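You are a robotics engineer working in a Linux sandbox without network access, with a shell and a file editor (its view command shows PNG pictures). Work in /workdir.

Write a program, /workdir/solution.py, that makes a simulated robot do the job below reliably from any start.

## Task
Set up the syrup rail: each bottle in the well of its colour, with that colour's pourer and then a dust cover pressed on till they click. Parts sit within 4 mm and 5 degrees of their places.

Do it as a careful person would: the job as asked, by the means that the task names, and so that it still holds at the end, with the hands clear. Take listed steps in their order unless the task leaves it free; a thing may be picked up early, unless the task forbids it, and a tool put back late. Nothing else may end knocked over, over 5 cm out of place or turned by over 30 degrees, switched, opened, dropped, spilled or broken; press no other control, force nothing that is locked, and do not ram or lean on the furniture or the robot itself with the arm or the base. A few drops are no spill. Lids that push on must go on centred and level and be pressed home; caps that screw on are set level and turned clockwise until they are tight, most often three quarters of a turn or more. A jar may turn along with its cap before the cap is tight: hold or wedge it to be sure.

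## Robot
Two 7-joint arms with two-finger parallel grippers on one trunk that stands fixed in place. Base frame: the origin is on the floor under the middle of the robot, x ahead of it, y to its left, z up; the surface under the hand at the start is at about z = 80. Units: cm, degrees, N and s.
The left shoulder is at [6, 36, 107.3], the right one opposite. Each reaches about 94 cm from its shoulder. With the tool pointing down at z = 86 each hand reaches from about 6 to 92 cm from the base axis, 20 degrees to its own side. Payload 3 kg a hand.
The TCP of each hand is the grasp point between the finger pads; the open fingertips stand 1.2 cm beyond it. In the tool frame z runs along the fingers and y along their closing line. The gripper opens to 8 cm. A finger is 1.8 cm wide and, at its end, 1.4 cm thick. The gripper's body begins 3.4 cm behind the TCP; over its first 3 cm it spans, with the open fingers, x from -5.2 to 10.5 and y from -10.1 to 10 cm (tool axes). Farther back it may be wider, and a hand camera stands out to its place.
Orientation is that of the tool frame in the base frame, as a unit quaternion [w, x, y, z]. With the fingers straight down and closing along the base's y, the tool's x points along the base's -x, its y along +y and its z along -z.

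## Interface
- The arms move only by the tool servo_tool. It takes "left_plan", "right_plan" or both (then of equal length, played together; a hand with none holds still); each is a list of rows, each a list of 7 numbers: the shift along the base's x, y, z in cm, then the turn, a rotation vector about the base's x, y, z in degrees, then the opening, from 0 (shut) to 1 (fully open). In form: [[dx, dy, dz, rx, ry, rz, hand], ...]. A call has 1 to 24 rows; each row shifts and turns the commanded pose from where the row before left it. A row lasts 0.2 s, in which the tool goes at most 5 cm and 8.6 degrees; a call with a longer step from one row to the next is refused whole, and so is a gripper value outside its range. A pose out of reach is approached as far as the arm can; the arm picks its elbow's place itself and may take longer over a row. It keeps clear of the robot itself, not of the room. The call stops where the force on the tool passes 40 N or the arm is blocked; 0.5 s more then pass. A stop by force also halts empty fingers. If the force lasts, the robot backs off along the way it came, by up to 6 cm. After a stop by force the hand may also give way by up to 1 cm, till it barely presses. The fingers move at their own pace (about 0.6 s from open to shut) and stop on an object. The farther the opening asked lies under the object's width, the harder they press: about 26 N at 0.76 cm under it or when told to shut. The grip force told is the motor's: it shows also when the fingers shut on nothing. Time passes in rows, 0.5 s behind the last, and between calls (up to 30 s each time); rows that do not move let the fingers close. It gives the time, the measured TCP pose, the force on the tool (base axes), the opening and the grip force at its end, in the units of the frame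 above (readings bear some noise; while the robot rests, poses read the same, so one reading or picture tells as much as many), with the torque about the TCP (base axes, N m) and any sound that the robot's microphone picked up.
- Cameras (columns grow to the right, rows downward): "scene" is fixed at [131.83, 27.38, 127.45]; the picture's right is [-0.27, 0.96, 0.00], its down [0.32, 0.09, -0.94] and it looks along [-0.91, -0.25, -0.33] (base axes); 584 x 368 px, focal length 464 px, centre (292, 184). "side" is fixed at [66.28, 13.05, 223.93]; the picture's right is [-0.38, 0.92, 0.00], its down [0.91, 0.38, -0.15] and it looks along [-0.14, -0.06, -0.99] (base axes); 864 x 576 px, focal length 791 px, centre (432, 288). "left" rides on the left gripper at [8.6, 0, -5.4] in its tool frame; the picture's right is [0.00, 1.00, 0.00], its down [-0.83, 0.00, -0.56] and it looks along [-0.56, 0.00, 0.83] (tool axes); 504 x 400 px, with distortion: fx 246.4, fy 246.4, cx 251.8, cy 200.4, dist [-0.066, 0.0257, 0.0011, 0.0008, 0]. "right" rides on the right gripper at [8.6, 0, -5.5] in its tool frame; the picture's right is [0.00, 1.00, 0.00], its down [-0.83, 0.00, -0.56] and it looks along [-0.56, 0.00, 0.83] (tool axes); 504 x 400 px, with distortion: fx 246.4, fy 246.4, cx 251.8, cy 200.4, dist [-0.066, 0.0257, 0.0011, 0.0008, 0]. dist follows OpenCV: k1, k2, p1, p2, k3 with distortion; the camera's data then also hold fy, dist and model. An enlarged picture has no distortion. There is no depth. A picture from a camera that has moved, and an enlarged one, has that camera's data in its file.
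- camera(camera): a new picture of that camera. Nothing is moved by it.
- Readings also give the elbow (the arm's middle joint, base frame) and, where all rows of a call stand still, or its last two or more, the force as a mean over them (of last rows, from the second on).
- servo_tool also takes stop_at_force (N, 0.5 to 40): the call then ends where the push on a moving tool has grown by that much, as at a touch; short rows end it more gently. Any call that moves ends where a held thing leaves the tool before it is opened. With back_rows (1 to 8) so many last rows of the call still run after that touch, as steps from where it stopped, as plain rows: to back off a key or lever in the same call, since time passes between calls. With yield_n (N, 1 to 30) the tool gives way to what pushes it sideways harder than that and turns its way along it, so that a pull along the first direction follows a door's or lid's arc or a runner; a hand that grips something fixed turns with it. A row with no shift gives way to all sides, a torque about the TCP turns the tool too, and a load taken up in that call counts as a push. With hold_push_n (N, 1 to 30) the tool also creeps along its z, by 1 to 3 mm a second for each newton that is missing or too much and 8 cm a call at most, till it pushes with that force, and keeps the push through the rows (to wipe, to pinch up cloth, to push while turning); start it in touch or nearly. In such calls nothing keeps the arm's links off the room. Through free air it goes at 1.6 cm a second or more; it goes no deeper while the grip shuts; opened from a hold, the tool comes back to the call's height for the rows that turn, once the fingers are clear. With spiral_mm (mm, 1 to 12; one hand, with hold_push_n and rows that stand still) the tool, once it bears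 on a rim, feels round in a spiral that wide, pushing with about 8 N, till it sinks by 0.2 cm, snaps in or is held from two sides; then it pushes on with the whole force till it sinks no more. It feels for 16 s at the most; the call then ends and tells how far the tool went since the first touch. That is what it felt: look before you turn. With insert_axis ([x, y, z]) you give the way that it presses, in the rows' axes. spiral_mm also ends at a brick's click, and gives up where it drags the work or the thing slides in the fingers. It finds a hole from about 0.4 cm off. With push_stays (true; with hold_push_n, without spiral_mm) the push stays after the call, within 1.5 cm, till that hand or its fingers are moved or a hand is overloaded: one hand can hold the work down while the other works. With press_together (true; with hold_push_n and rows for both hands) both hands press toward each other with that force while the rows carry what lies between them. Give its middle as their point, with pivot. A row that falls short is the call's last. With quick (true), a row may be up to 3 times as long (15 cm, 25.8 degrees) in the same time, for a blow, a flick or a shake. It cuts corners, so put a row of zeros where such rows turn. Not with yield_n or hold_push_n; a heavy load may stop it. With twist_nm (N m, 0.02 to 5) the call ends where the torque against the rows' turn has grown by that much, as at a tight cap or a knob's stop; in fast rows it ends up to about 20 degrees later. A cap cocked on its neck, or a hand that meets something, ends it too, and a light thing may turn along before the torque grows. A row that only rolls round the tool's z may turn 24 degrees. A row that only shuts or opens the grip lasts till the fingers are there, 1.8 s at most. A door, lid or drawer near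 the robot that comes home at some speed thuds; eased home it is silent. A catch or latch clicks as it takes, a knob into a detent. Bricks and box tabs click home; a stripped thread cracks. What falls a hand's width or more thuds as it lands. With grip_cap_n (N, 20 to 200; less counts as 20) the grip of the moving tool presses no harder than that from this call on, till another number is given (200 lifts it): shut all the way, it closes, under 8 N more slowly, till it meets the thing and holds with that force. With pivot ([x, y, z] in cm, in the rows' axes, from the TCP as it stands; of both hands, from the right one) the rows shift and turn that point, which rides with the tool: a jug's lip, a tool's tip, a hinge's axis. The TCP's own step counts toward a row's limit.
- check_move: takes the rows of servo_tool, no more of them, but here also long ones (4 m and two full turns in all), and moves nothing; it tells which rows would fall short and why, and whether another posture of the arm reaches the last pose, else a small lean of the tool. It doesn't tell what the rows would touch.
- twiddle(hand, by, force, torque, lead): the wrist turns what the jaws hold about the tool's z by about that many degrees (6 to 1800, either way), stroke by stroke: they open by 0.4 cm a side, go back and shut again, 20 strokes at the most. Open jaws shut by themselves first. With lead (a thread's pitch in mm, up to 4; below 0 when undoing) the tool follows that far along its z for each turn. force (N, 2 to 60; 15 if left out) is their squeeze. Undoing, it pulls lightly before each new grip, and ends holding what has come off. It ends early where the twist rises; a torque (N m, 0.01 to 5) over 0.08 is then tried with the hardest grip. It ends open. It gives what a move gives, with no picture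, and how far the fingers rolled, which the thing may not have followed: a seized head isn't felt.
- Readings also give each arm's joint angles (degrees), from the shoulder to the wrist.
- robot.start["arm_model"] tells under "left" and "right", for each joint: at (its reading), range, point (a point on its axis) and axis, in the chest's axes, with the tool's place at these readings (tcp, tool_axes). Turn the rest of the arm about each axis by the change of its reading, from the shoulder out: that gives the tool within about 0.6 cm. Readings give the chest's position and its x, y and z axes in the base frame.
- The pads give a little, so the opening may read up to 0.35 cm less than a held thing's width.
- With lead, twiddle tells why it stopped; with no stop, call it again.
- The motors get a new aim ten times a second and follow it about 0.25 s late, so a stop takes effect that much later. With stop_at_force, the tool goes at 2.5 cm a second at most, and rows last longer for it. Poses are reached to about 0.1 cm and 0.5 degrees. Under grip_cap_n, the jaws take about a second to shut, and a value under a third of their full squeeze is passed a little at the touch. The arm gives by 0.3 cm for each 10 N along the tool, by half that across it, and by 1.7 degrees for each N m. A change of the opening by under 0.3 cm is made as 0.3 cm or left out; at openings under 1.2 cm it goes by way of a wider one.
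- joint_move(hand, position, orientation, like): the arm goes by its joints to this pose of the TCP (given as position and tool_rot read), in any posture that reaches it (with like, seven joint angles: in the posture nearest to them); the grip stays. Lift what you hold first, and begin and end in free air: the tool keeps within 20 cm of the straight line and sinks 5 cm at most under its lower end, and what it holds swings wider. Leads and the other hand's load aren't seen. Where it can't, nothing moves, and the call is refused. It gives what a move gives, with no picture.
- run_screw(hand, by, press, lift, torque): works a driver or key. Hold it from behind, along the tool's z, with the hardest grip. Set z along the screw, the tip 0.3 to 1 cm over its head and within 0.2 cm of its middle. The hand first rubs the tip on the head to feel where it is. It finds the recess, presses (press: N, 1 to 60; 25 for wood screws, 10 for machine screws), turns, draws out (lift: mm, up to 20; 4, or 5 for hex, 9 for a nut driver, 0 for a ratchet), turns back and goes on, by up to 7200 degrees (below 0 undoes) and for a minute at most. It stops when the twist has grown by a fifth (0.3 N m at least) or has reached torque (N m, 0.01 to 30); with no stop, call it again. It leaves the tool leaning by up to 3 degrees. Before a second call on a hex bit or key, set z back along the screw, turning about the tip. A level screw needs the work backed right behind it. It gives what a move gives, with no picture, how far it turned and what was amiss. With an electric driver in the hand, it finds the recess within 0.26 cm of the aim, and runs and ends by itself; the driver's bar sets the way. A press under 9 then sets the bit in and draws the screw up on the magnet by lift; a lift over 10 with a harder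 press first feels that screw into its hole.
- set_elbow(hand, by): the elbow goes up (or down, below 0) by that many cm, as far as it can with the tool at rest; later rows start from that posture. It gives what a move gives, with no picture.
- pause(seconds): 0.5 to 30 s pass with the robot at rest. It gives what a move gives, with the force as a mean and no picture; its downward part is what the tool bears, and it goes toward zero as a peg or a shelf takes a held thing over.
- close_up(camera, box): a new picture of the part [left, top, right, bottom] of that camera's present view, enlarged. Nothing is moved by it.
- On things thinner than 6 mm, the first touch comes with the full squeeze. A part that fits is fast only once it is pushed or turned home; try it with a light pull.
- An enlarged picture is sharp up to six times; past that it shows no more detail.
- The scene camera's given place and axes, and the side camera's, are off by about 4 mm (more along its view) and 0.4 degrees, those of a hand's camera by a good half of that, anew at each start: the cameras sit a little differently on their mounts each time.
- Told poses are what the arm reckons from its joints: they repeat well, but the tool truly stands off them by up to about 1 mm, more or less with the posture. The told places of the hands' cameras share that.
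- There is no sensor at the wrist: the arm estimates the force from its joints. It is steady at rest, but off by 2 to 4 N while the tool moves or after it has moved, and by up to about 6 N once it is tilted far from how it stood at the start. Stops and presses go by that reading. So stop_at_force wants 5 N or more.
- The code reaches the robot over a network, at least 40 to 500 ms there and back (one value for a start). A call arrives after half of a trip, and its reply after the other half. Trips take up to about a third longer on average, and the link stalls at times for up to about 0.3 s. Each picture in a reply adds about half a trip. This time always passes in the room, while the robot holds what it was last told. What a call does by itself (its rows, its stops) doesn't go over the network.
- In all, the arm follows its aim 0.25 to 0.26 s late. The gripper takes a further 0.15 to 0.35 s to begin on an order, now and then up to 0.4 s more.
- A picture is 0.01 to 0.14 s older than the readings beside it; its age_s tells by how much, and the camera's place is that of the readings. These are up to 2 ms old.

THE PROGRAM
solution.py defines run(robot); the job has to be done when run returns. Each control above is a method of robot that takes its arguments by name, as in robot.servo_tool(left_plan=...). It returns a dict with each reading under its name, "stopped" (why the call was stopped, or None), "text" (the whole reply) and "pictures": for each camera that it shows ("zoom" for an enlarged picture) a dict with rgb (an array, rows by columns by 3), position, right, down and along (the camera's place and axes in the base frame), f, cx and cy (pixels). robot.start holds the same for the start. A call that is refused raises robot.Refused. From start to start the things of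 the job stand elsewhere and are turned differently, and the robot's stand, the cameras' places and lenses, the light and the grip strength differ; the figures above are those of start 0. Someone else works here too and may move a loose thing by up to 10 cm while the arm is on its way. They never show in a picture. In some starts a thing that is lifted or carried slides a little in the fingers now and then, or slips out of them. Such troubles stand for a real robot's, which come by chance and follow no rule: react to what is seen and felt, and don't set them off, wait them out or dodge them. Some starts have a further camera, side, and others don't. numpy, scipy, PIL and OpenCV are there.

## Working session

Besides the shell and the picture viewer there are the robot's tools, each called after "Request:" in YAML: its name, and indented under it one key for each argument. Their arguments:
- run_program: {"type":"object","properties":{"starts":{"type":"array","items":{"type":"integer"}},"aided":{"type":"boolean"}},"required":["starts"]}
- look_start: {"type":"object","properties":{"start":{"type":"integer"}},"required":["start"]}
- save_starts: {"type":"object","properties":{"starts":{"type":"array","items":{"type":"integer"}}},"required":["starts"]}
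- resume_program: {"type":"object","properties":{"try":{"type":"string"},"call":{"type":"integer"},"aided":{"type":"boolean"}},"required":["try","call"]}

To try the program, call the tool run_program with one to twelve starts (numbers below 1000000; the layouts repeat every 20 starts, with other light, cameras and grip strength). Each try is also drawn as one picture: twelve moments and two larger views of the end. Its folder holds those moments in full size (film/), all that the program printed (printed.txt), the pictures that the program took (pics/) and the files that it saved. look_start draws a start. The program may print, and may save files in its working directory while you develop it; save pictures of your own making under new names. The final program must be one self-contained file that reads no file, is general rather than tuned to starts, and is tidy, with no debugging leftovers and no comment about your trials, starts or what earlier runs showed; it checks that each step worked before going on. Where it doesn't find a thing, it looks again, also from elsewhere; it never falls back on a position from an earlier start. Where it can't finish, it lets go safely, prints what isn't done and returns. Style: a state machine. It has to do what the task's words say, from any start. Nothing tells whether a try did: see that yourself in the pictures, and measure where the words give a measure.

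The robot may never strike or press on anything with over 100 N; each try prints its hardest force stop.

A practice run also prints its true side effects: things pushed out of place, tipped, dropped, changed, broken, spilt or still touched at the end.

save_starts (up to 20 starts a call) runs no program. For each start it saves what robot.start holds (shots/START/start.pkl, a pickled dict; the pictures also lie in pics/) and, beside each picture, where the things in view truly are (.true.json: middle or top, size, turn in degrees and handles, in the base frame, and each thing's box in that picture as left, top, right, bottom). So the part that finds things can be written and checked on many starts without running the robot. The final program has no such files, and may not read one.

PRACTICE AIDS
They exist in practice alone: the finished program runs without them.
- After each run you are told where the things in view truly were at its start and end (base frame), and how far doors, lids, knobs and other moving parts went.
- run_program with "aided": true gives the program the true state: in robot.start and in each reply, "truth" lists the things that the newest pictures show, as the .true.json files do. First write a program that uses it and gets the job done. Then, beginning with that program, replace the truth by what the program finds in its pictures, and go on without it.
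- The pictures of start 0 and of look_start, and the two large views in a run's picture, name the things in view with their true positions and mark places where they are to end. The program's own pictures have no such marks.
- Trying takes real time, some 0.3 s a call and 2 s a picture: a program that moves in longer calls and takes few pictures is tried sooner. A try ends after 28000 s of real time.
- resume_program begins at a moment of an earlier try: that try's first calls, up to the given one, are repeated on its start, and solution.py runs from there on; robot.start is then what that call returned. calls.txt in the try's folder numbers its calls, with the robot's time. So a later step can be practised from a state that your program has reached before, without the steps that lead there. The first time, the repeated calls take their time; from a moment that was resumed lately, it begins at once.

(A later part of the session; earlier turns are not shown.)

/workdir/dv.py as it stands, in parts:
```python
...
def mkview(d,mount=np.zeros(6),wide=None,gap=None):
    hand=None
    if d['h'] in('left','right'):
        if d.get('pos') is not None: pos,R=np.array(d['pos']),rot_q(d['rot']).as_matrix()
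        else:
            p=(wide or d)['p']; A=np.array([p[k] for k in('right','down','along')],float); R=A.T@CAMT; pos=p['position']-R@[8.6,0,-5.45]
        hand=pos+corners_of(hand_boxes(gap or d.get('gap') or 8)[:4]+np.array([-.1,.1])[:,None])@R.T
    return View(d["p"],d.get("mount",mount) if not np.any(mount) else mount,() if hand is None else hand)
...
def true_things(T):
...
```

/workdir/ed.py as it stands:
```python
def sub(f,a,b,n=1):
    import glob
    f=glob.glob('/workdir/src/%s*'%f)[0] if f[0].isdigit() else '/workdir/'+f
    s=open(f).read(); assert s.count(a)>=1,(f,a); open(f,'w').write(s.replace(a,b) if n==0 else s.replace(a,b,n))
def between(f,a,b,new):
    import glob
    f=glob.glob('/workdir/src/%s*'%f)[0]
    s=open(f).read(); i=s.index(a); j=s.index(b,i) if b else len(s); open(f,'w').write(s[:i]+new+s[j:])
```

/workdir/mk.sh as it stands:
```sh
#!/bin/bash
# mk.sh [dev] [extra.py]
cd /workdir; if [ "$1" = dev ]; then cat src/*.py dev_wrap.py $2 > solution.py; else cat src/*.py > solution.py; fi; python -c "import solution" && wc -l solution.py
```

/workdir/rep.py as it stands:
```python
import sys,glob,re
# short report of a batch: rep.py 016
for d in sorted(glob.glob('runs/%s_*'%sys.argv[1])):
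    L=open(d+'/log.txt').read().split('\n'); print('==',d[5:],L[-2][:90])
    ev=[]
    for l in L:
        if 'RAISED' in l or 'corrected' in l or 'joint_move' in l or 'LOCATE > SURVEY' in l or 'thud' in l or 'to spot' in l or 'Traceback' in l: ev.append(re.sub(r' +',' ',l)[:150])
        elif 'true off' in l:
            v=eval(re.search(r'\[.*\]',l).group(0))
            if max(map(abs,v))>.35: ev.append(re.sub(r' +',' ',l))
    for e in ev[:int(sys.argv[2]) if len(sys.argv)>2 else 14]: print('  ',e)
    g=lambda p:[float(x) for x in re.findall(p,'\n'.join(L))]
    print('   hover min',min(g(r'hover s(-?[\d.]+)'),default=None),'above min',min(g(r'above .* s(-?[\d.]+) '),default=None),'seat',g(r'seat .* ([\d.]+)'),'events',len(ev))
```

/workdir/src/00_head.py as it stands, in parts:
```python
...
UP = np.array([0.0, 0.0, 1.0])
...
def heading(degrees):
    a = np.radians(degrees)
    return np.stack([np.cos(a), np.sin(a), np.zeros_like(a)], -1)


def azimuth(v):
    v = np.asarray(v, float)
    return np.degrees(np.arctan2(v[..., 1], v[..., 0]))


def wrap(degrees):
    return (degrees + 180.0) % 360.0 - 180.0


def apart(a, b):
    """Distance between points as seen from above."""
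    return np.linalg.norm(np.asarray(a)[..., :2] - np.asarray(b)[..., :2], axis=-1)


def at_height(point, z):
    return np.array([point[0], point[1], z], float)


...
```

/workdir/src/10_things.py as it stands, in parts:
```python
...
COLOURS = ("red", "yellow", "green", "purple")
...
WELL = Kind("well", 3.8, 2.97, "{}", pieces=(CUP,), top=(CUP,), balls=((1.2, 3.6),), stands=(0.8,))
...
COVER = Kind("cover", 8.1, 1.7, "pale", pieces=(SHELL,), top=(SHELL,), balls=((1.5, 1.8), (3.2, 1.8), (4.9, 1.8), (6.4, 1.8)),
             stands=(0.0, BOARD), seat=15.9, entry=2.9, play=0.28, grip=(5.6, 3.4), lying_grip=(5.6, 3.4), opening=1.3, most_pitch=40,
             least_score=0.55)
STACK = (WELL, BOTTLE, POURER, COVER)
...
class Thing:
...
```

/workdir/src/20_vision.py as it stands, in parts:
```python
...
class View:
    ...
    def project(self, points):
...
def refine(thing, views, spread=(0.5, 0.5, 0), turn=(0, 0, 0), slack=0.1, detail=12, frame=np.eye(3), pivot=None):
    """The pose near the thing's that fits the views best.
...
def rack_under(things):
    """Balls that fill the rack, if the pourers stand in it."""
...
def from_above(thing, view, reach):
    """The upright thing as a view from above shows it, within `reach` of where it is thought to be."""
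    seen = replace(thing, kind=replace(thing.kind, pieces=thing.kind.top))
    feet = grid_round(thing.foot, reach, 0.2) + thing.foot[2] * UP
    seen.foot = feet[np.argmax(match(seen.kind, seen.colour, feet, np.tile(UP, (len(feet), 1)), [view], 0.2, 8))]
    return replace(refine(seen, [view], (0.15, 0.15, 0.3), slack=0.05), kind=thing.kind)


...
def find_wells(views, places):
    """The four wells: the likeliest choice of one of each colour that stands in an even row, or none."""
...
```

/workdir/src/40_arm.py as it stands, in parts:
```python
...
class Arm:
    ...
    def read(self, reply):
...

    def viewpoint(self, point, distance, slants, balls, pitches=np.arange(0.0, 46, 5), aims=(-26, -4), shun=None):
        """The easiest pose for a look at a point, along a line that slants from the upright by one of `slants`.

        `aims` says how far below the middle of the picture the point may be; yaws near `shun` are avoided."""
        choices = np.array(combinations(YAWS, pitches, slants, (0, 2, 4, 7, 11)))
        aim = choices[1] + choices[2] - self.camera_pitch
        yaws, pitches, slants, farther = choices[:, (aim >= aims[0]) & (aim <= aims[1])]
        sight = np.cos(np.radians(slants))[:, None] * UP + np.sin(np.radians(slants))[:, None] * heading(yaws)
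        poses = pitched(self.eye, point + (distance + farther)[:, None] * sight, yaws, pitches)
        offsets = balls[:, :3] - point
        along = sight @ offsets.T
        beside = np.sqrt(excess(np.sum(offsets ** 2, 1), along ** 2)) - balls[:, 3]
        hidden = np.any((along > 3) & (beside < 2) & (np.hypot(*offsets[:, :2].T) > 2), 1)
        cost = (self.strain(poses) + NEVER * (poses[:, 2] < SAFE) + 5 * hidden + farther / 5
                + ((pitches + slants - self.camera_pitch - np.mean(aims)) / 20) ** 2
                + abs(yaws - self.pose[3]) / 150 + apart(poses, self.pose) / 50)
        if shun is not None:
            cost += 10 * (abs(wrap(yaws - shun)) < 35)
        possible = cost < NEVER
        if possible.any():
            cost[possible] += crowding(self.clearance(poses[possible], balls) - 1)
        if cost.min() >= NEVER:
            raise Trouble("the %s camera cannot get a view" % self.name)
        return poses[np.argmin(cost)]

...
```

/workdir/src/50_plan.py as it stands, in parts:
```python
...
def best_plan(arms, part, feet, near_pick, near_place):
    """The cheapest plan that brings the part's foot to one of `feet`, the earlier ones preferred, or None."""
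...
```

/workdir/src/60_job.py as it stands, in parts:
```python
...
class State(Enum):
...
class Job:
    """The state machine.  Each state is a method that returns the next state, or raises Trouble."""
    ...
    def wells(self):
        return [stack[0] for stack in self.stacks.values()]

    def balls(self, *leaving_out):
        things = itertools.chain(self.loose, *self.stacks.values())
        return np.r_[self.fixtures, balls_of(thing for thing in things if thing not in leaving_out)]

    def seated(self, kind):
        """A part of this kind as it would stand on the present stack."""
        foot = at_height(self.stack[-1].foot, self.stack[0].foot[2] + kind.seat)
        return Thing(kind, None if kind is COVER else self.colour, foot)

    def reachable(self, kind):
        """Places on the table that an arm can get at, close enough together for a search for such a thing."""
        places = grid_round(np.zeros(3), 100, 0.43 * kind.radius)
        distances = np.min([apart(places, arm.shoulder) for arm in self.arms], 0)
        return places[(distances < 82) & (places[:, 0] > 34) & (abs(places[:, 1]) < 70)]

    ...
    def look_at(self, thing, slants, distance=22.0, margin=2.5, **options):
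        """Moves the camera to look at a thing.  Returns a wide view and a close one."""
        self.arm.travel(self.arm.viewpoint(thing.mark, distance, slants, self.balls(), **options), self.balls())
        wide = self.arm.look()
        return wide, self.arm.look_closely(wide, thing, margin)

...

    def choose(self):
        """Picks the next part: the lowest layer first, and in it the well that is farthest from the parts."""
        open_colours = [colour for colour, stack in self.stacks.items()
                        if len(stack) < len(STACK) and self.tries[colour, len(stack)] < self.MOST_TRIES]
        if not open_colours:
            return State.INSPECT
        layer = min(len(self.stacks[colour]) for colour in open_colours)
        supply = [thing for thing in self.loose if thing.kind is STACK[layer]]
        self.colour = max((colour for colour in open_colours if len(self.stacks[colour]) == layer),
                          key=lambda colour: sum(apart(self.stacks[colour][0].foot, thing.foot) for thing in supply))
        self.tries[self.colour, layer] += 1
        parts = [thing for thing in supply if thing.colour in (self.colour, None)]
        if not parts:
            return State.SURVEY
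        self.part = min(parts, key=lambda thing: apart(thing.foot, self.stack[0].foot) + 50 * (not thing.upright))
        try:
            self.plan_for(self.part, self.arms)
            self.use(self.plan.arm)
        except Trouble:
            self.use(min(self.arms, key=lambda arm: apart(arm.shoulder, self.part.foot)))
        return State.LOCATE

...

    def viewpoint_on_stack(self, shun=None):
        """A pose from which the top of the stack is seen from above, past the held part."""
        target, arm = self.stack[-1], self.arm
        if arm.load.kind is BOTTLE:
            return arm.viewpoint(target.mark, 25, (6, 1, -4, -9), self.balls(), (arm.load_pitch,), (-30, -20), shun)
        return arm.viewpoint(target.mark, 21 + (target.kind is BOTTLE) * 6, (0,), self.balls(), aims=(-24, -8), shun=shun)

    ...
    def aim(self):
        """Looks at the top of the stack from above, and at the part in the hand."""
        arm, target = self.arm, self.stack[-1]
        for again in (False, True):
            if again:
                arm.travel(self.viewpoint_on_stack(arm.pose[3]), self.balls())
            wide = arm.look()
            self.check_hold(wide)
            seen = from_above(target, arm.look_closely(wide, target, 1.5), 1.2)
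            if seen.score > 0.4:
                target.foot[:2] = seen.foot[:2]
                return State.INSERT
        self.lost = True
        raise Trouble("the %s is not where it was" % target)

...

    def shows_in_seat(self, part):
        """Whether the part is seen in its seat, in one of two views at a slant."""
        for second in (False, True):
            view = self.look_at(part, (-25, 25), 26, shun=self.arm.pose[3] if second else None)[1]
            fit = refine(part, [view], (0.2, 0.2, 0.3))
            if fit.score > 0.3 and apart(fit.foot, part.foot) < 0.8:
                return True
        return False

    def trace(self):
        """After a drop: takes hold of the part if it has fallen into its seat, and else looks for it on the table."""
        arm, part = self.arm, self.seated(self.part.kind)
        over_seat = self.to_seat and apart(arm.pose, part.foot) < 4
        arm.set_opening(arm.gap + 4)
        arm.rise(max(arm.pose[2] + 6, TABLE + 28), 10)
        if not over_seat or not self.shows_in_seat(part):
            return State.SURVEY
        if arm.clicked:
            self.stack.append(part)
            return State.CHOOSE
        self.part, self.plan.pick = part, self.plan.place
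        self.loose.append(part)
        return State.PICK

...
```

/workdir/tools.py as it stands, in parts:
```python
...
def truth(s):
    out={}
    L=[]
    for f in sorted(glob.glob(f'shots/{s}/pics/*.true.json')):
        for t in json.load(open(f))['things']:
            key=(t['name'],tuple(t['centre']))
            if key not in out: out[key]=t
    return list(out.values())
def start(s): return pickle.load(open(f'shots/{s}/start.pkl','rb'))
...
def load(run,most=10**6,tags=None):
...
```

Request:
run_program:
  starts: [3,7,8,10,12,13,14,16]
  aided: true

```text
start 3: the program ran to its end; ended at 610 s after 339 calls; force stops 0; side effects: none; picture: runs/018_start3/film.png
truly, at the start (base frame, cm): syrup rail middle [62.7, 4.4, 82.3], turned -115.0 degrees; grenadine syrup bottle middle [59.2, 32.6, 89.6], turned -78.0 degrees; honey syrup bottle middle [49.6, 41.0, 89.6], turned -98.0 degrees; mint syrup bottle middle [58.6, 41.6, 89.6], turned -81.0 degrees; violet syrup bottle middle [50.2, 32.0, 89.6], turned -90.0 degrees; red pourer middle [47.7, -32.8, 85.3], turned -90.0 degrees; clear dust cover middle [56.1, -20.8, 84.9], turned -90.0 degrees; yellow pourer middle [47.6, -20.8, 85.3], turned -90.0 degrees; clear dust cover middle [56.1, -26.8, 84.9], turned -90.0 degrees; green pourer middle [47.7, -38.8, 85.3], turned -90.0 degrees; clear dust cover middle [56.2, -32.8, 84.9], turned -90.0 degrees; purple pourer middle [47.6, -26.8, 85.3], turned -90.0 degrees; clear dust cover middle [56.2, -38.8, 84.9], turned -90.0 degrees; pourer board middle [52.1, -29.8, 81.7], turned -90.0 degrees; bottle cap middle [90.1, 33.6, 111.2], turned -102.0 degrees; shot glass middle [73.0, -38.0, 83.0], turned -90.0 degrees
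truly, at the end (base frame, cm): syrup rail middle [62.7, 4.4, 82.3], turned -115.0 degrees; grenadine syrup bottle middle [67.6, 15.2, 89.5], turned -83.0 degrees; honey syrup bottle middle [64.4, 8.1, 89.5], turned -94.0 degrees; mint syrup bottle middle [61.2, 0.8, 89.5], turned -80.0 degrees; violet syrup bottle middle [57.7, -6.6, 89.5], turned -90.0 degrees; red pourer middle [67.6, 15.2, 100.1], turned -50.0 degrees; clear dust cover middle [67.6, 15.2, 100.8], turned -31.0 degrees; yellow pourer middle [64.4, 8.1, 100.1], turned -110.0 degrees; clear dust cover middle [64.4, 8.1, 100.8], turned -10.0 degrees; green pourer middle [61.2, 0.8, 100.1], turned -92.0 degrees; clear dust cover middle [61.2, 0.8, 100.8], turned -94.0 degrees; purple pourer middle [57.7, -6.6, 100.1], turned -80.0 degrees; clear dust cover middle [57.7, -6.6, 100.8], turned -89.0 degrees

start 7: the program ran to its end; ended at 665 s after 375 calls; force stops 0; side effects: none; picture: runs/018_start7/film.png
truly, at the start (base frame, cm): syrup rail middle [59.3, 9.0, 82.3], turned -87.0 degrees; grenadine syrup bottle middle [61.5, 33.3, 89.6], turned -81.0 degrees; honey syrup bottle middle [52.3, 42.1, 89.6], turned -101.0 degrees; mint syrup bottle middle [61.3, 42.3, 89.6], turned -84.0 degrees; violet syrup bottle middle [52.5, 33.1, 89.6], turned -93.0 degrees; red pourer middle [49.2, -31.9, 85.3], turned -96.0 degrees; clear dust cover middle [59.0, -20.9, 84.9], turned -96.0 degrees; yellow pourer middle [50.6, -20.0, 85.3], turned -96.0 degrees; clear dust cover middle [58.4, -26.9, 84.9], turned -96.0 degrees; green pourer middle [48.6, -37.8, 85.3], turned -96.0 degrees; clear dust cover middle [57.7, -32.8, 84.9], turned -96.0 degrees; purple pourer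 middle [49.9, -25.9, 85.3], turned -96.0 degrees; clear dust cover middle [57.0, -38.8, 84.9], turned -96.0 degrees; syrup bottle board middle [56.9, 37.7, 80.4], turned -89.0 degrees; pourer board middle [54.1, -29.4, 81.7], turned -96.0 degrees; bottle cap middle [71.5, 46.4, 91.6], turned -80.0 degrees
truly, at the end (base frame, cm): syrup rail middle [59.3, 9.0, 82.3], turned -87.0 degrees; grenadine syrup bottle middle [58.7, 20.9, 89.5], turned -81.0 degrees; honey syrup bottle middle [59.0, 13.0, 89.5], turned -99.0 degrees; mint syrup bottle middle [59.6, 5.1, 89.5], turned -86.0 degrees; violet syrup bottle middle [60.0, -2.9, 89.5], turned -91.0 degrees; red pourer middle [58.7, 20.9, 100.1], turned -37.0 degrees; clear dust cover middle [58.7, 20.9, 100.8], turned 5.0 degrees; yellow pourer middle [59.0, 13.0, 100.1], turned -97.0 degrees; clear dust cover middle [59.0, 13.0, 100.8], turned 3.0 degrees; green pourer middle [59.6, 5.1, 100.1], turned -100.0 degrees; clear dust cover middle [59.6, 5.1, 100.8], turned -99.0 degrees; purple pourer middle [60.0, -2.9, 100.1], turned -116.0 degrees; clear dust cover middle [60.0, -2.9, 100.8], turned -95.0 degrees

start 8: the program ran to its end; ended at 631 s after 391 calls; force stops 0; side effects: none; picture: runs/018_start8/film.png
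truly, at the start (base frame, cm): syrup rail middle [60.3, 4.0, 82.3], turned -96.0 degrees; grenadine syrup bottle middle [59.4, 28.4, 89.6], turned -83.0 degrees; honey syrup bottle middle [50.5, 37.5, 89.6], turned -103.0 degrees; mint syrup bottle middle [59.5, 37.4, 89.6], turned -86.0 degrees; violet syrup bottle middle [50.4, 28.5, 89.6], turned -95.0 degrees; red pourer middle [52.8, -32.8, 85.3], turned -83.0 degrees; clear dust cover middle [59.8, -19.8, 84.9], turned -83.0 degrees; yellow pourer middle [51.3, -20.9, 85.3], turned -83.0 degrees; clear dust cover middle [60.5, -25.8, 84.9], turned -83.0 degrees; green pourer middle [53.5, -38.7, 85.3], turned -83.0 degrees; clear dust cover middle [61.2, -31.7, 84.9], turned -83.0 degrees; purple pourer middle [52.1, -26.8, 85.3], turned -83.0 degrees; clear dust cover middle [62.0, -37.7, 84.9], turned -83.0 degrees; bottle cap middle [90.1, 33.5, 111.2], turned -102.0 degrees; pourer board middle [56.9, -29.2, 81.7], turned -83.0 degrees; bottle cap middle [71.5, 46.4, 91.6], turned -80.0 degrees
truly, at the end (base frame, cm): syrup rail middle [60.3, 4.0, 82.3], turned -96.0 degrees; grenadine syrup bottle middle [61.7, 15.8, 89.5], turned -83.0 degrees; honey syrup bottle middle [60.8, 7.9, 89.5], turned -100.0 degrees; mint syrup bottle middle [59.8, 0.1, 89.5], turned -86.0 degrees; violet syrup bottle middle [58.9, -8.0, 89.5], turned -93.0 degrees; red pourer middle [61.7, 15.8, 100.1], turned 67.0 degrees; clear dust cover middle [58.9, -8.0, 100.8], turned 6.0 degrees; yellow pourer middle [60.8, 7.9, 100.1], turned -93.0 degrees; clear dust cover middle [61.7, 15.8, 100.8], turned 8.0 degrees; green pourer middle [59.8, 0.1, 100.1], turned -72.0 degrees; clear dust cover middle [60.8, 7.9, 100.8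], turned -3.0 degrees; purple pourer middle [58.9, -8.0, 100.1], turned -63.0 degrees; clear dust cover middle [59.8, 0.1, 100.8], turned -83.0 degrees

start 10: the program ran to its end; ended at 618 s after 344 calls; force stops 0; side effects: none; picture: runs/018_start10/film.png
truly, at the start (base frame, cm): syrup rail middle [59.6, 4.5, 82.3], turned -99.0 degrees; grenadine syrup bottle middle [59.7, 29.0, 89.6], turned -91.0 degrees; honey syrup bottle middle [52.2, 39.2, 89.6], turned -111.0 degrees; mint syrup bottle middle [61.1, 37.8, 89.6], turned -94.0 degrees; violet syrup bottle middle [50.8, 30.4, 89.6], turned -103.0 degrees; red pourer middle [52.0, -30.0, 85.3], turned -91.0 degrees; clear dust cover middle [60.7, -18.2, 84.9], turned -91.0 degrees; yellow pourer middle [52.2, -18.0, 85.3], turned -91.0 degrees; clear dust cover middle [60.6, -24.2, 84.9], turned -91.0 degrees; green pourer middle [51.8, -36.0, 85.3], turned -91.0 degrees; clear dust cover middle [60.5, -30.2, 84.9], turned -91.0 degrees; purple pourer middle [52.1, -24.0, 85.3], turned -91.0 degrees; clear dust cover middle [60.3, -36.2, 84.9], turned -91.0 degrees; pourer board middle [56.5, -27.1, 81.7], turned -91.0 degrees; shot glass middle [73.0, -38.0, 83.0], turned -90.0 degrees; bottle cap middle [90.1, 33.5, 111.2], turned -102.0 degrees
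truly, at the end (base frame, cm): syrup rail middle [59.6, 4.5, 82.3], turned -99.0 degrees; grenadine syrup bottle middle [61.6, 16.3, 89.5], turned -94.0 degrees; honey syrup bottle middle [60.2, 8.3, 89.5], turned -114.0 degrees; mint syrup bottle middle [59.0, 0.7, 89.5], turned -92.0 degrees; violet syrup bottle middle [57.8, -7.4, 89.5], turned -104.0 degrees; red pourer middle [61.6, 16.3, 100.1], turned -1.0 degrees; clear dust cover middle [61.6, 16.3, 100.8], turned 9.0 degrees; yellow pourer middle [60.2, 8.3, 100.1], turned -91.0 degrees; clear dust cover middle [60.2, 8.3, 100.8], turned -2.0 degrees; green pourer middle [59.0, 0.7, 100.1], turned -82.0 degrees; clear dust cover middle [59.0, 0.7, 100.8], turned -92.0 degrees; purple pourer middle [57.8, -7.4, 100.1], turned -72.0 degrees; clear dust cover middle [57.8, -7.4, 100.8], turned -93.0 degrees

start 12: the program ran to its end; ended at 618 s after 372 calls; force stops 0; side effects: none; picture: runs/018_start12/film.png
truly, at the start (base frame, cm): syrup rail middle [63.7, 6.1, 82.3], turned -107.0 degrees; grenadine syrup bottle middle [60.4, 33.3, 89.6], turned -70.0 degrees; honey syrup bottle middle [49.7, 40.3, 89.6], turned -90.0 degrees; mint syrup bottle middle [58.5, 42.1, 89.6], turned -73.0 degrees; violet syrup bottle middle [51.5, 31.5, 89.6], turned -82.0 degrees; red pourer middle [54.4, -33.9, 85.3], turned -75.0 degrees; clear dust cover middle [59.4, -20.1, 84.9], turned -75.0 degrees; yellow pourer middle [51.2, -22.4, 85.3], turned -75.0 degrees; clear dust cover middle [61.0, -25.9, 84.9], turned -75.0 degrees; green pourer middle [56.0, -39.7, 85.3], turned -75.0 degrees; clear dust cover middle [62.6, -31.7, 84.9], turned -75.0 degrees; purple pourer middle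 [52.8, -28.1, 85.3], turned -75.0 degrees; clear dust cover middle [64.2, -37.5, 84.9], turned -75.0 degrees; syrup bottle board middle [55.0, 36.8, 80.4], turned -78.0 degrees; bottle cap middle [71.5, 46.4, 91.6], turned -80.0 degrees; bottle cap middle [90.1, 33.5, 111.2], turned -102.0 degrees
truly, at the end (base frame, cm): syrup rail middle [63.7, 6.1, 82.3], turned -107.0 degrees; grenadine syrup bottle middle [67.2, 17.5, 89.5], turned -73.0 degrees; honey syrup bottle middle [64.9, 9.8, 89.5], turned -95.0 degrees; mint syrup bottle middle [62.5, 2.3, 89.5], turned -74.0 degrees; violet syrup bottle middle [60.1, -5.4, 89.5], turned -84.0 degrees; red pourer middle [67.2, 17.5, 100.1], turned -45.0 degrees; clear dust cover middle [67.2, 17.5, 100.8], turned -10.0 degrees; yellow pourer middle [64.9, 9.8, 100.1], turned -35.0 degrees; clear dust cover middle [64.9, 9.8, 100.8], turned 6.0 degrees; green pourer middle [62.5, 2.3, 100.1], turned -75.0 degrees; clear dust cover middle [62.5, 2.3, 100.8], turned -75.0 degrees; purple pourer middle [60.1, -5.4, 100.1], turned -65.0 degrees; clear dust cover middle [60.1, -5.4, 100.8], turned -74.0 degrees

start 13: the program ran to its end; ended at 577 s after 341 calls; force stops 0; side effects: none; picture: runs/018_start13/film.png
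truly, at the start (base frame, cm): syrup rail middle [69.1, 6.9, 82.3], turned -109.0 degrees; grenadine syrup bottle middle [59.7, 32.8, 89.6], turned -80.0 degrees; honey syrup bottle middle [50.3, 41.4, 89.6], turned -100.0 degrees; mint syrup bottle middle [59.3, 41.8, 89.6], turned -83.0 degrees; violet syrup bottle middle [50.7, 32.4, 89.6], turned -92.0 degrees; red pourer middle [54.4, -31.8, 85.3], turned -89.0 degrees; clear dust cover middle [62.8, -19.7, 84.9], turned -89.0 degrees; yellow pourer middle [54.3, -19.8, 85.3], turned -89.0 degrees; clear dust cover middle [62.8, -25.7, 84.9], turned -89.0 degrees; green pourer middle [54.5, -37.8, 85.3], turned -89.0 degrees; clear dust cover middle [62.9, -31.7, 84.9], turned -89.0 degrees; purple pourer middle [54.3, -25.8, 85.3], turned -89.0 degrees; clear dust cover middle [63.0, -37.7, 84.9], turned -89.0 degrees; pourer board middle [58.9, -28.8, 81.7], turned -89.0 degrees; shot glass middle [73.0, -38.0, 83.0], turned -90.0 degrees; syrup bottle board middle [55.0, 37.1, 80.4], turned -88.0 degrees
truly, at the end (base frame, cm): syrup rail middle [69.1, 6.9, 82.3], turned -109.0 degrees; grenadine syrup bottle middle [72.9, 18.2, 89.5], turned -76.0 degrees; honey syrup bottle middle [70.4, 10.7, 89.5], turned -97.0 degrees; mint syrup bottle middle [67.9, 3.1, 89.5], turned -84.0 degrees; violet syrup bottle middle [65.3, -4.5, 89.5], turned -115.0 degrees; red pourer middle [72.9, 18.2, 100.1], turned -50.0 degrees; clear dust cover middle [72.9, 18.2, 100.8], turned -11.0 degrees; yellow pourer middle [70.4, 10.7, 100.1], turned -40.0 degrees; clear dust cover middle [70.4, 10.7, 100.8], turned 12.0 degrees; green pourer middle [67.9, 3.1, 100.1], turned 61.0 degrees; clear dust cover middle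 [67.9, 3.1, 100.8], turned -21.0 degrees; purple pourer middle [65.3, -4.5, 100.1], turned -79.0 degrees; clear dust cover middle [65.3, -4.5, 100.8], turned -89.0 degrees

start 14: the program ran to its end; ended at 596 s after 337 calls; force stops 0; side effects: none; picture: runs/018_start14/film.png
truly, at the start (base frame, cm): syrup rail middle [63.2, 3.6, 82.3], turned -89.0 degrees; grenadine syrup bottle middle [59.9, 29.0, 89.6], turned -89.0 degrees; honey syrup bottle middle [52.0, 39.0, 89.6], turned -109.0 degrees; mint syrup bottle middle [60.9, 38.0, 89.6], turned -92.0 degrees; violet syrup bottle middle [50.9, 30.1, 89.6], turned -101.0 degrees; red pourer middle [52.5, -34.0, 85.3], turned -76.0 degrees; clear dust cover middle [57.9, -20.3, 84.9], turned -76.0 degrees; yellow pourer middle [49.7, -22.3, 85.3], turned -76.0 degrees; clear dust cover middle [59.3, -26.1, 84.9], turned -76.0 degrees; green pourer middle [54.0, -39.8, 85.3], turned -76.0 degrees; clear dust cover middle [60.8, -31.9, 84.9], turned -76.0 degrees; purple pourer middle [51.1, -28.2, 85.3], turned -76.0 degrees; clear dust cover middle [62.2, -37.8, 84.9], turned -76.0 degrees; pourer board middle [56.2, -30.0, 81.7], turned -76.0 degrees; shot glass middle [73.0, -38.0, 83.0], turned -90.0 degrees; highball glass middle [82.0, -46.0, 87.3], turned -90.0 degrees
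truly, at the end (base frame, cm): syrup rail middle [63.2, 3.6, 82.3], turned -89.0 degrees; grenadine syrup bottle middle [63.1, 15.6, 89.5], turned -86.0 degrees; honey syrup bottle middle [63.1, 7.6, 89.5], turned -109.0 degrees; mint syrup bottle middle [63.2, -0.4, 89.5], turned -88.0 degrees; violet syrup bottle middle [63.4, -8.3, 89.5], turned -111.0 degrees; red pourer middle [63.1, 15.6, 100.1], turned 65.0 degrees; clear dust cover middle [63.1, 15.6, 100.8], turned -77.0 degrees; yellow pourer middle [63.1, 7.6, 100.1], turned -77.0 degrees; clear dust cover middle [63.1, 7.6, 100.8], turned -8.0 degrees; green pourer middle [63.2, -0.4, 100.1], turned -76.0 degrees; clear dust cover middle [63.2, -0.4, 100.8], turned -76.0 degrees; purple pourer middle [63.4, -8.3, 100.1], turned -56.0 degrees; clear dust cover middle [63.4, -8.3, 100.8], turned -77.0 degrees

start 16: the program ran to its end; ended at 695 s after 341 calls; force stops 0; side effects: none; picture: runs/018_start16/film.png
truly, at the start (base frame, cm): syrup rail middle [61.0, 6.9, 82.3], turned -72.0 degrees; grenadine syrup bottle middle [61.1, 31.8, 89.6], turned -84.0 degrees; honey syrup bottle middle [52.4, 41.2, 89.6], turned -104.0 degrees; mint syrup bottle middle [61.4, 40.8, 89.6], turned -87.0 degrees; violet syrup bottle middle [52.1, 32.2, 89.6], turned -96.0 degrees; red pourer middle [52.3, -31.6, 85.3], turned -108.0 degrees; clear dust cover middle [64.0, -22.7, 84.9], turned -108.0 degrees; yellow pourer middle [55.9, -20.2, 85.3], turned -108.0 degrees; clear dust cover middle [62.2, -28.4, 84.9], turned -108.0 degrees; green pourer middle [50.5, -37.3, 85.3], turned -108.0 degrees; clear dust cover middle [60.4, -34.2, 84.9], turned -108.0 degrees; purple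 pourer middle [54.1, -25.9, 85.3], turned -108.0 degrees; clear dust cover middle [58.6, -39.9, 84.9], turned -108.0 degrees; pourer board middle [57.5, -30.1, 81.7], turned -108.0 degrees; shot glass middle [73.0, -38.0, 83.0], turned -90.0 degrees; bottle cap middle [90.1, 33.6, 111.2], turned -102.0 degrees
truly, at the end (base frame, cm): syrup rail middle [61.0, 6.9, 82.3], turned -72.0 degrees; grenadine syrup bottle middle [57.2, 18.3, 89.5], turned -85.0 degrees; honey syrup bottle middle [59.7, 10.6, 89.5], turned -98.0 degrees; mint syrup bottle middle [62.1, 3.1, 89.5], turned -85.0 degrees; violet syrup bottle middle [64.6, -4.7, 89.5], turned -103.0 degrees; red pourer middle [57.2, 18.3, 100.1], turned -8.0 degrees; clear dust cover middle [57.2, 18.3, 100.8], turned -7.0 degrees; yellow pourer middle [59.7, 10.6, 100.1], turned -78.0 degrees; clear dust cover middle [59.7, 10.6, 100.8], turned -68.0 degrees; green pourer middle [62.1, 3.1, 100.1], turned -107.0 degrees; clear dust cover middle [62.1, 3.1, 100.8], turned -108.0 degrees; purple pourer middle [64.6, -4.7, 100.1], turned -108.0 degrees; clear dust cover middle [64.6, -4.7, 100.8], turned -108.0 degrees
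```

```bash
cd /workdir; python rep.py 018 10 | cut -c1-190
```

```text
== 018_start10  617.9 #344 PRINT The syrup rail is set up.
   hover min 0.45 above min 0.84 seat [0.69, 0.72, 0.75, 0.79] events 0
== 018_start12  618.4 #372 PRINT The syrup rail is set up.
    185.5 #99 corrected pitch by -1.1
    404.2 #237 CARRY RAISED Dropped('the cover slipped out of the left hand')
   hover min 0.4 above min 0.71 seat [0.76, 0.89, 0.99, 0.99] events 2
== 018_start13  576.9 #341 PRINT The syrup rail is set up.
   hover min 0.37 above min 0.72 seat [0.99, 0.99, 0.99, 0.99] events 0
== 018_start14  595.7 #337 PRINT The syrup rail is set up.
   hover min 0.46 above min 0.76 seat [0.5, 0.43, 0.98, 0.31] events 0
== 018_start16  694.3 #341 PRINT The syrup rail is set up.
    623.9 #304 joint_move [-13.4, -46.5, -14.8, 141.5, -11.0, 84.3, -112.4]
   hover min 0.43 above min 0.66 seat [0.96, 0.89, 0.95, 0.97] events 1
== 018_start3  609.8 #339 PRINT The syrup rail is set up.
   hover min 0.45 above min 0.66 seat [0.97, 0.98, 0.99, 0.98] events 0
== 018_start7  664.7 #375 PRINT The syrup rail is set up.
    122.8 #58 corrected pitch by -1.6
    521.4 #289 CARRY RAISED Dropped('the cover slipped out of the right hand')
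   hover min 0.44 above min 0.66 seat [0.52, 0.52, 0.42, 0.99] events 2
== 018_start8  630.8 #391 PRINT The syrup rail is set up.
    391.8 #236 CARRY RAISED Dropped('the cover slipped out of the right hand')
    546.6 #339 LOCATE > PICK cover@[61.51, -21.75, 82.52] ax[-0.42, -0.91, 0.01] s0.78 err[0.01, -0.02, -0.02] tilt90 clear right cost 12.4 pitch 79 yaws
   hover min 0.43 above min 0.8 seat [0.67, 0.7, 0.69, 0.75] events 2
```

```bash
cd /workdir && cat > t21.py <<'EOF'
from dv import *
class R: pass
r=R(); r.start=start(3); J=Job(r)
for run in('018_start7','018_start8','018_start12','017_start2'):
    D=load(run,tags=['AIM']); out={}
    for d in D:
        if d['key']!='zoom': continue
        kind={k.name:k for k in STACK}[d['load'][0]]; v=mkview(d)
        W=[t for t in true_things(d['truth']) if t.kind is WELL]
        if not W: continue
        tgt=STACK[STACK.index(kind)-1]
        w=min(W,key=lambda w:np.linalg.norm(v.project(w.foot+(tgt.seat+tgt.mark)*UP)-v.centre))
        t=Thing(kind,None if kind is COVER else w.colour,w.foot+kind.seat*UP)
        out.setdefault(kind.name,[]).append(round(float(from_above(t,v,.6).score),2))
    print(run,out)
    D=load(run,tags=['SURVEY'])
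    for k in range(0,min(len(D),24),8):
        V=[mkview(d) for d in D[k:k+8]]; w=find_wells(V,J.reachable(WELL)); T=[t for t in true_things(D[k+7]['truth'] ) if t.kind is WELL] or T
        print('  survey',k//8,[(round(float(apart(a.foot,b.foot)),1),round(float(a.score),2)) for a,b in zip(w,T)])
EOF
python t21.py
```

```text
018_start7 {'bottle': [0.29, 0.05, 0.59, 0.41], 'pourer': [0.04, 0.0, 0.0, 0.01], 'cover': [0.4, 0.17, 0.0, 0.0]}
  survey 0 [(0.2, 0.66), (0.1, 0.57), (0.1, 0.58), (0.1, 0.73)]
  survey 1 [(0.2, 0.24), (0.2, 0.15), (0.1, 0.26), (0.3, 0.3)]
018_start8 {'bottle': [0.0, 0.43, 0.52, 0.32], 'pourer': [0.11, 0.0, 0.0, 0.04], 'cover': [0.09, 0.2, 0.16, 0.2]}
  survey 0 [(0.4, 0.62), (0.4, 0.54), (0.3, 0.59), (0.2, 0.73)]
  survey 1 [(0.1, 0.32), (0.1, 0.21), (0.1, 0.25), (0.3, 0.3)]
018_start12 {'bottle': [0.37, 0.0, 0.0, 0.0], 'pourer': [0.01, 0.03, 0.0, 0.04], 'cover': [0.15, 0.27, 0.3, 0.0]}
  survey 0 [(0.1, 0.58), (0.2, 0.52), (0.3, 0.51), (0.5, 0.65)]
  survey 1 [(0.1, 0.35), (0.1, 0.24), (0.1, 0.24), (0.2, 0.31)]
017_start2 {'bottle': [0.0, 0.0, 0.52, 0.52, 0.0], 'pourer': [0.17, 0.0, 0.0], 'cover': [0.44, 0.0, 0.33]}
  survey 0 [(0.2, 0.62), (0.3, 0.53), (0.2, 0.55), (0.3, 0.68)]
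  survey 1 [(0.2, 0.67), (0.0, 0.38), (0.1, 0.28), (0.2, 0.3)]
  survey 2 [(0.2, 0.3), (0.2, 0.16), (0.1, 0.19), (0.1, 0.36)]
```

```bash
cd /workdir && cat > /tmp/e.py <<'EOF'
from ed import *
sub('40',"aims=(-26, -4), shun=None):","aims=(-26, -4), shun=()):")
sub('40',"yaws near `shun` are avoided","yaws near those in `shun` are avoided")
sub('40','''        if shun is not None:
            cost += 10 * (abs(wrap(yaws - shun)) < 35)
''','''        cost += sum(10 * (abs(wrap(yaws - yaw)) < 50) for yaw in shun)
''')
sub('60',"def viewpoint_on_stack(self, shun=None):","def viewpoint_on_stack(self, shun=()):")
sub('60',"self.viewpoint_on_stack(arm.pose[3])","self.viewpoint_on_stack([arm.pose[3]])")
between('60',"    def shows_in_seat(self, part):","    def trace",'''    def shows_in_seat(self, part):
        """Whether the part is seen in its seat, in one of three views across the rail."""
        shun = [azimuth(way * (self.wells[0].foot - self.wells[-1].foot)) for way in (1, -1)]
        for _ in range(3):
            fit = refine(part, self.look_at(part, (-25, 25), 26, shun=shun)[1:], (0.2, 0.2, 0.3))
            if fit.score > 0.8 * part.kind.least_score and apart(fit.foot, part.foot) < 0.8:
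                return True
            shun.append(self.arm.pose[3])
        return False

''')
between('60',"    def choose(self):","        parts = [thing for thing in supply",'''    def choose(self):
        """Picks the next part: the lowest layer first, and in it the well that is farthest from the parts.

        A part that gives much trouble waits until the others are out of its way."""
        def urgency(colour):
            stack = self.stacks[colour]
            ways = sum(apart(stack[0].foot, thing.foot) for thing in self.loose if thing.kind is STACK[len(stack)])
            return -(self.tries[colour, len(stack)] // 4), -len(stack), ways

        open_colours = [colour for colour, stack in self.stacks.items()
                        if len(stack) < len(STACK) and self.tries[colour, len(stack)] < self.MOST_TRIES]
        if not open_colours:
            return State.INSPECT
        self.colour = max(open_colours, key=urgency)
        self.tries[self.colour, len(self.stack)] += 1
''')
sub('60',"parts = [thing for thing in supply if thing.colour in (self.colour, None)]","parts = [thing for thing in self.loose if thing.kind is STACK[len(self.stack)] and thing.colour in (self.colour, None)]")
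EOF
PYTHONPATH=. python /tmp/e.py; ./mk.sh dev; cat > t22.py <<'EOF'
# share of lying poses that the planner can take up
from dv import *
class R: pass
rng=np.random.default_rng(0); kind={k.name:k for k in STACK}[sys.argv[1]]; N=int(sys.argv[2])
if len(sys.argv)>3: exec(open(sys.argv[3]).read())
spots=np.array([[x,y,80.] for x in(48,) for y in(-6,2,10,18)]); res=[]
for i in range(N):
    s=int(rng.choice([0,1,2,3,4,5,6,7,8,9])); r=R(); r.start=start(s); J=Job(r); T=true_things(truth(s))
    for a in J.arms: a.gap=0
    J.stacks={t.colour:[t] for t in T if t.kind is WELL}; miss=COLOURS[rng.integers(4)]
    for c in COLOURS:
        J.colour=c
        for k in STACK[1:STACK.index(kind) if c==miss else 4]: J.stack.append(J.seated(k))
    J.fixtures=rack_under(T); B=J.balls(); src=np.mean([t.foot for t in T if t.kind is kind],0); w=J.stacks[miss][0].foot
    while True:
        p=src+rng.random()**.8*(w-src)+rng.normal(0,6,3); az=rng.uniform(0,360); ax=heading(az)
        t=Thing(kind,miss,at_height(p,80+kind.radius)-ax*kind.height/2,ax); b=t.balls
        if (cdist(b[:,:3],B[:,:3])-b[:,3:]-B[:,3]).min()>-.3 and p[0]>43: break
    pl=best_plan(J.arms,t,spots,B,B); res.append(pl is not None)
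    if not pl: print('  no',s,np.round(p[:2]),'az %d'%az,'to obstacle %.1f'%(cdist(b[:,:3],B[:,:3])-b[:,3:]-B[:,3]).min(),'behind rail %.0f'%(p[0]-w[0]))
print(kind.name,np.mean(res))
EOF
python t22.py cover 60 > o1.txt & python t22.py pourer 60 > o2.txt; wait; cat o1.txt o2.txt
```

```text
1443 solution.py
  no 5 [ 60. -13.] az 0 to obstacle 2.3 behind rail -4
  no 8 [ 57. -18.] az 128 to obstacle 0.9 behind rail -3
  no 2 [71. 11.] az 86 to obstacle 5.5 behind rail 11
  no 6 [58.  3.] az 294 to obstacle 0.3 behind rail -7
  no 3 [ 54. -28.] az 228 to obstacle 1.2 behind rail -10
  no 7 [53. -5.] az 290 to obstacle 1.7 behind rail -6
  no 5 [62. -9.] az 130 to obstacle -0.1 behind rail -4
  no 6 [57. -9.] az 267 to obstacle 1.7 behind rail -8
  no 2 [52.  1.] az 105 to obstacle 2.4 behind rail -8
  no 2 [ 63. -14.] az 158 to obstacle 1.1 behind rail 3
  no 1 [ 63. -15.] az 118 to obstacle 2.3 behind rail 0
  no 5 [59. -2.] az 71 to obstacle 0.3 behind rail -3
  no 2 [ 58. -27.] az 200 to obstacle -0.1 behind rail -2
  no 6 [ 71. -10.] az 141 to obstacle -0.3 behind rail 6
  no 6 [ 63. -18.] az 49 to obstacle 2.2 behind rail -2
  no 1 [ 56. -14.] az 261 to obstacle 1.2 behind rail -5
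  no 3 [ 63. -13.] az 69 to obstacle 2.3 behind rail -4
  no 7 [54. -9.] az 328 to obstacle 3.1 behind rail -6
  no 5 [ 61. -21.] az 116 to obstacle 0.0 behind rail -5
  no 6 [70. -8.] az 280 to obstacle 0.6 behind rail 5
  no 1 [58.  2.] az 82 to obstacle -0.3 behind rail -2
  no 5 [56.  5.] az 56 to obstacle 0.9 behind rail -9
  no 6 [ 62. -17.] az 27 to obstacle 0.0 behind rail -4
  no 2 [71. -9.] az 54 to obstacle 6.2 behind rail 11
  no 5 [74. -9.] az 161 to obstacle 0.1 behind rail 13
cover 0.5833333333333334
  no 5 [ 59. -13.] az 0 to obstacle 2.6 behind rail -6
  no 9 [67.  0.] az 140 to obstacle 0.3 behind rail 7
  no 3 [70.  3.] az 162 to obstacle 0.1 behind rail 2
  no 0 [56. 10.] az 310 to obstacle 0.4 behind rail -7
  no 8 [ 48. -22.] az 98 to obstacle -0.0 behind rail -13
  no 5 [57. -1.] az 50 to obstacle 1.1 behind rail -9
  no 1 [ 56. -10.] az 70 to obstacle 2.0 behind rail -7
  no 0 [68. -1.] az 287 to obstacle 0.4 behind rail 5
  no 5 [58. -3.] az 50 to obstacle 0.2 behind rail -3
  no 3 [76.  3.] az 352 to obstacle 5.1 behind rail 15
  no 2 [48. -3.] az 271 to obstacle 7.3 behind rail -12
  no 7 [51. 14.] az 30 to obstacle 1.2 behind rail -8
  no 1 [ 61. -13.] az 118 to obstacle 2.4 behind rail -2
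  no 6 [ 64. -21.] az 4 to obstacle 3.4 behind rail -0
  no 1 [58. -8.] az 324 to obstacle 1.1 behind rail -5
  no 2 [ 59. -22.] az 269 to obstacle 0.8 behind rail -1
  no 7 [ 54. -15.] az 269 to obstacle 0.1 behind rail -6
  no 1 [56. -0.] az 250 to obstacle 0.9 behind rail -5
  no 1 [56. -5.] az 303 to obstacle 2.7 behind rail -3
  no 1 [ 58. -11.] az 42 to obstacle 1.6 behind rail -5
  no 9 [ 51. -12.] az 69 to obstacle 2.9 behind rail -9
  no 4 [62.  9.] az 99 to obstacle 3.1 behind rail -8
  no 7 [55.  7.] az 243 to obstacle -0.1 behind rail -5
  no 0 [ 59. -14.] az 106 to obstacle 0.8 behind rail -3
  no 4 [77. -1.] az 213 to obstacle 1.5 behind rail 8
  no 3 [ 49. -12.] az 323 to obstacle 2.5 behind rail -12
  no 9 [ 50. -19.] az 95 to obstacle 0.4 behind rail -11
  no 1 [ 52. -37.] az 101 to obstacle -0.2 behind rail -13
  no 2 [52.  9.] az 240 to obstacle 2.5 behind rail -8
  no 8 [ 59. -18.] az 153 to obstacle 2.1 behind rail -3
  no 5 [ 50. -25.] az 270 to obstacle 2.6 behind rail -15
pourer 0.48333333333333334
```

```bash
cd /workdir && for s in 7 8 12; do grep -B1 -A9 "RAISED Dropped" runs/018_start$s/log.txt | grep -v "PRINT\|above\|TRACE\|TAKE_STOCK\|hover" | cut -c1-150; n=$(grep "RAISED Dropped" runs/018_start$s/log.txt | sed 's/.*#\([0-9]*\).*/\1/'); awk -F';' -v n=$n '$1>=n-2 && $1<=n {print $1,$2,$4}' runs/018_start$s/joints.txt; done; grep -n "cover@.*ax" runs/018_start8/log.txt | cut -c1-200 | head
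```

```text
 521.4 #289      ! stopped in row 4 (right hand): the held thing left the tool;   z 94.43 F 0.5 gap 0.0 
 521.4 #289 CARRY RAISED Dropped('the cover slipped out of the right hand')
   cover@[57.85, -33.03, 80.9] s0.68 
   cover@[57.09, -38.93, 80.9] s0.66 cpu4
 556.6 #309 CHOOSE > LOCATE green cover@[57.85, -33.03, 80.9] s0.68 cpu0
 561.6 #315 LOCATE > PICK cover@[57.77, -32.98, 80.9] s0.89 err[-0.03, -0.08, 0.05] tilt0 clear right cost 0.2 pitch 0 yaws -130 -130  cpu2
287 PICK [57.74, -32.94, 86.77]
288 PICK [57.73, -32.94, 86.75]
289 CARRY [57.69, -32.98, 94.43]
 391.8 #236      ! stopped in row 4 (right hand): the held thing left the tool;   z 96.07 F -0.1 gap 2.35 
 391.8 #236 CARRY RAISED Dropped('the cover slipped out of the right hand')
   cover@[61.19, -31.81, 80.9] s0.72 
   cover@[60.72, -25.97, 80.9] s0.66 
   cover@[61.94, -37.84, 80.9] s0.62 
   cover@[55.83, -27.8, 82.6] ax[0.41, 0.91, 0.0] s0.70 cpu5
 426.5 #257 CHOOSE > LOCATE red cover@[60.72, -25.97, 80.9] s0.66 cpu0
234 PICK [59.73, -19.8, 86.76]
235 PICK [59.73, -19.81, 86.76]
236 CARRY [59.79, -19.79, 96.07]
 404.2 #237      ! stopped in row 4 (left hand): the held thing left the tool;    z 95.15 F -1.1 gap 0.0 
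 404.2 #237 CARRY RAISED Dropped('the cover slipped out of the left hand')
   cover@[61.03, -25.92, 80.9] s0.74 
   cover@[62.63, -31.72, 80.9] s0.73 
   cover@[64.18, -37.53, 80.9] s0.72 
   cover@[59.49, -19.97, 80.9] s0.68 cpu4
 442.8 #258 CHOOSE > LOCATE red cover@[59.49, -19.97, 80.9] s0.68 cpu0
235 PICK [59.53, -20.0, 86.74]
236 PICK [59.53, -20.0, 86.75]
237 CARRY [59.54, -19.99, 95.15]
96:   cover@[55.83, -27.8, 82.6] ax[0.41, 0.91, 0.0] s0.70 cpu5
123: 540.9 #332 CHOOSE > LOCATE purple cover@[55.83, -27.8, 82.6] ax[0.41, 0.91, 0.0] s0.70 cpu0
124: 546.6 #339 LOCATE > PICK cover@[61.51, -21.75, 82.52] ax[-0.42, -0.91, 0.01] s0.78 err[0.01, -0.02, -0.02] tilt90 clear right cost 12.4 pitch 79 yaws -114 -300 to spot [ 72.37719351 -20.21270708]
```

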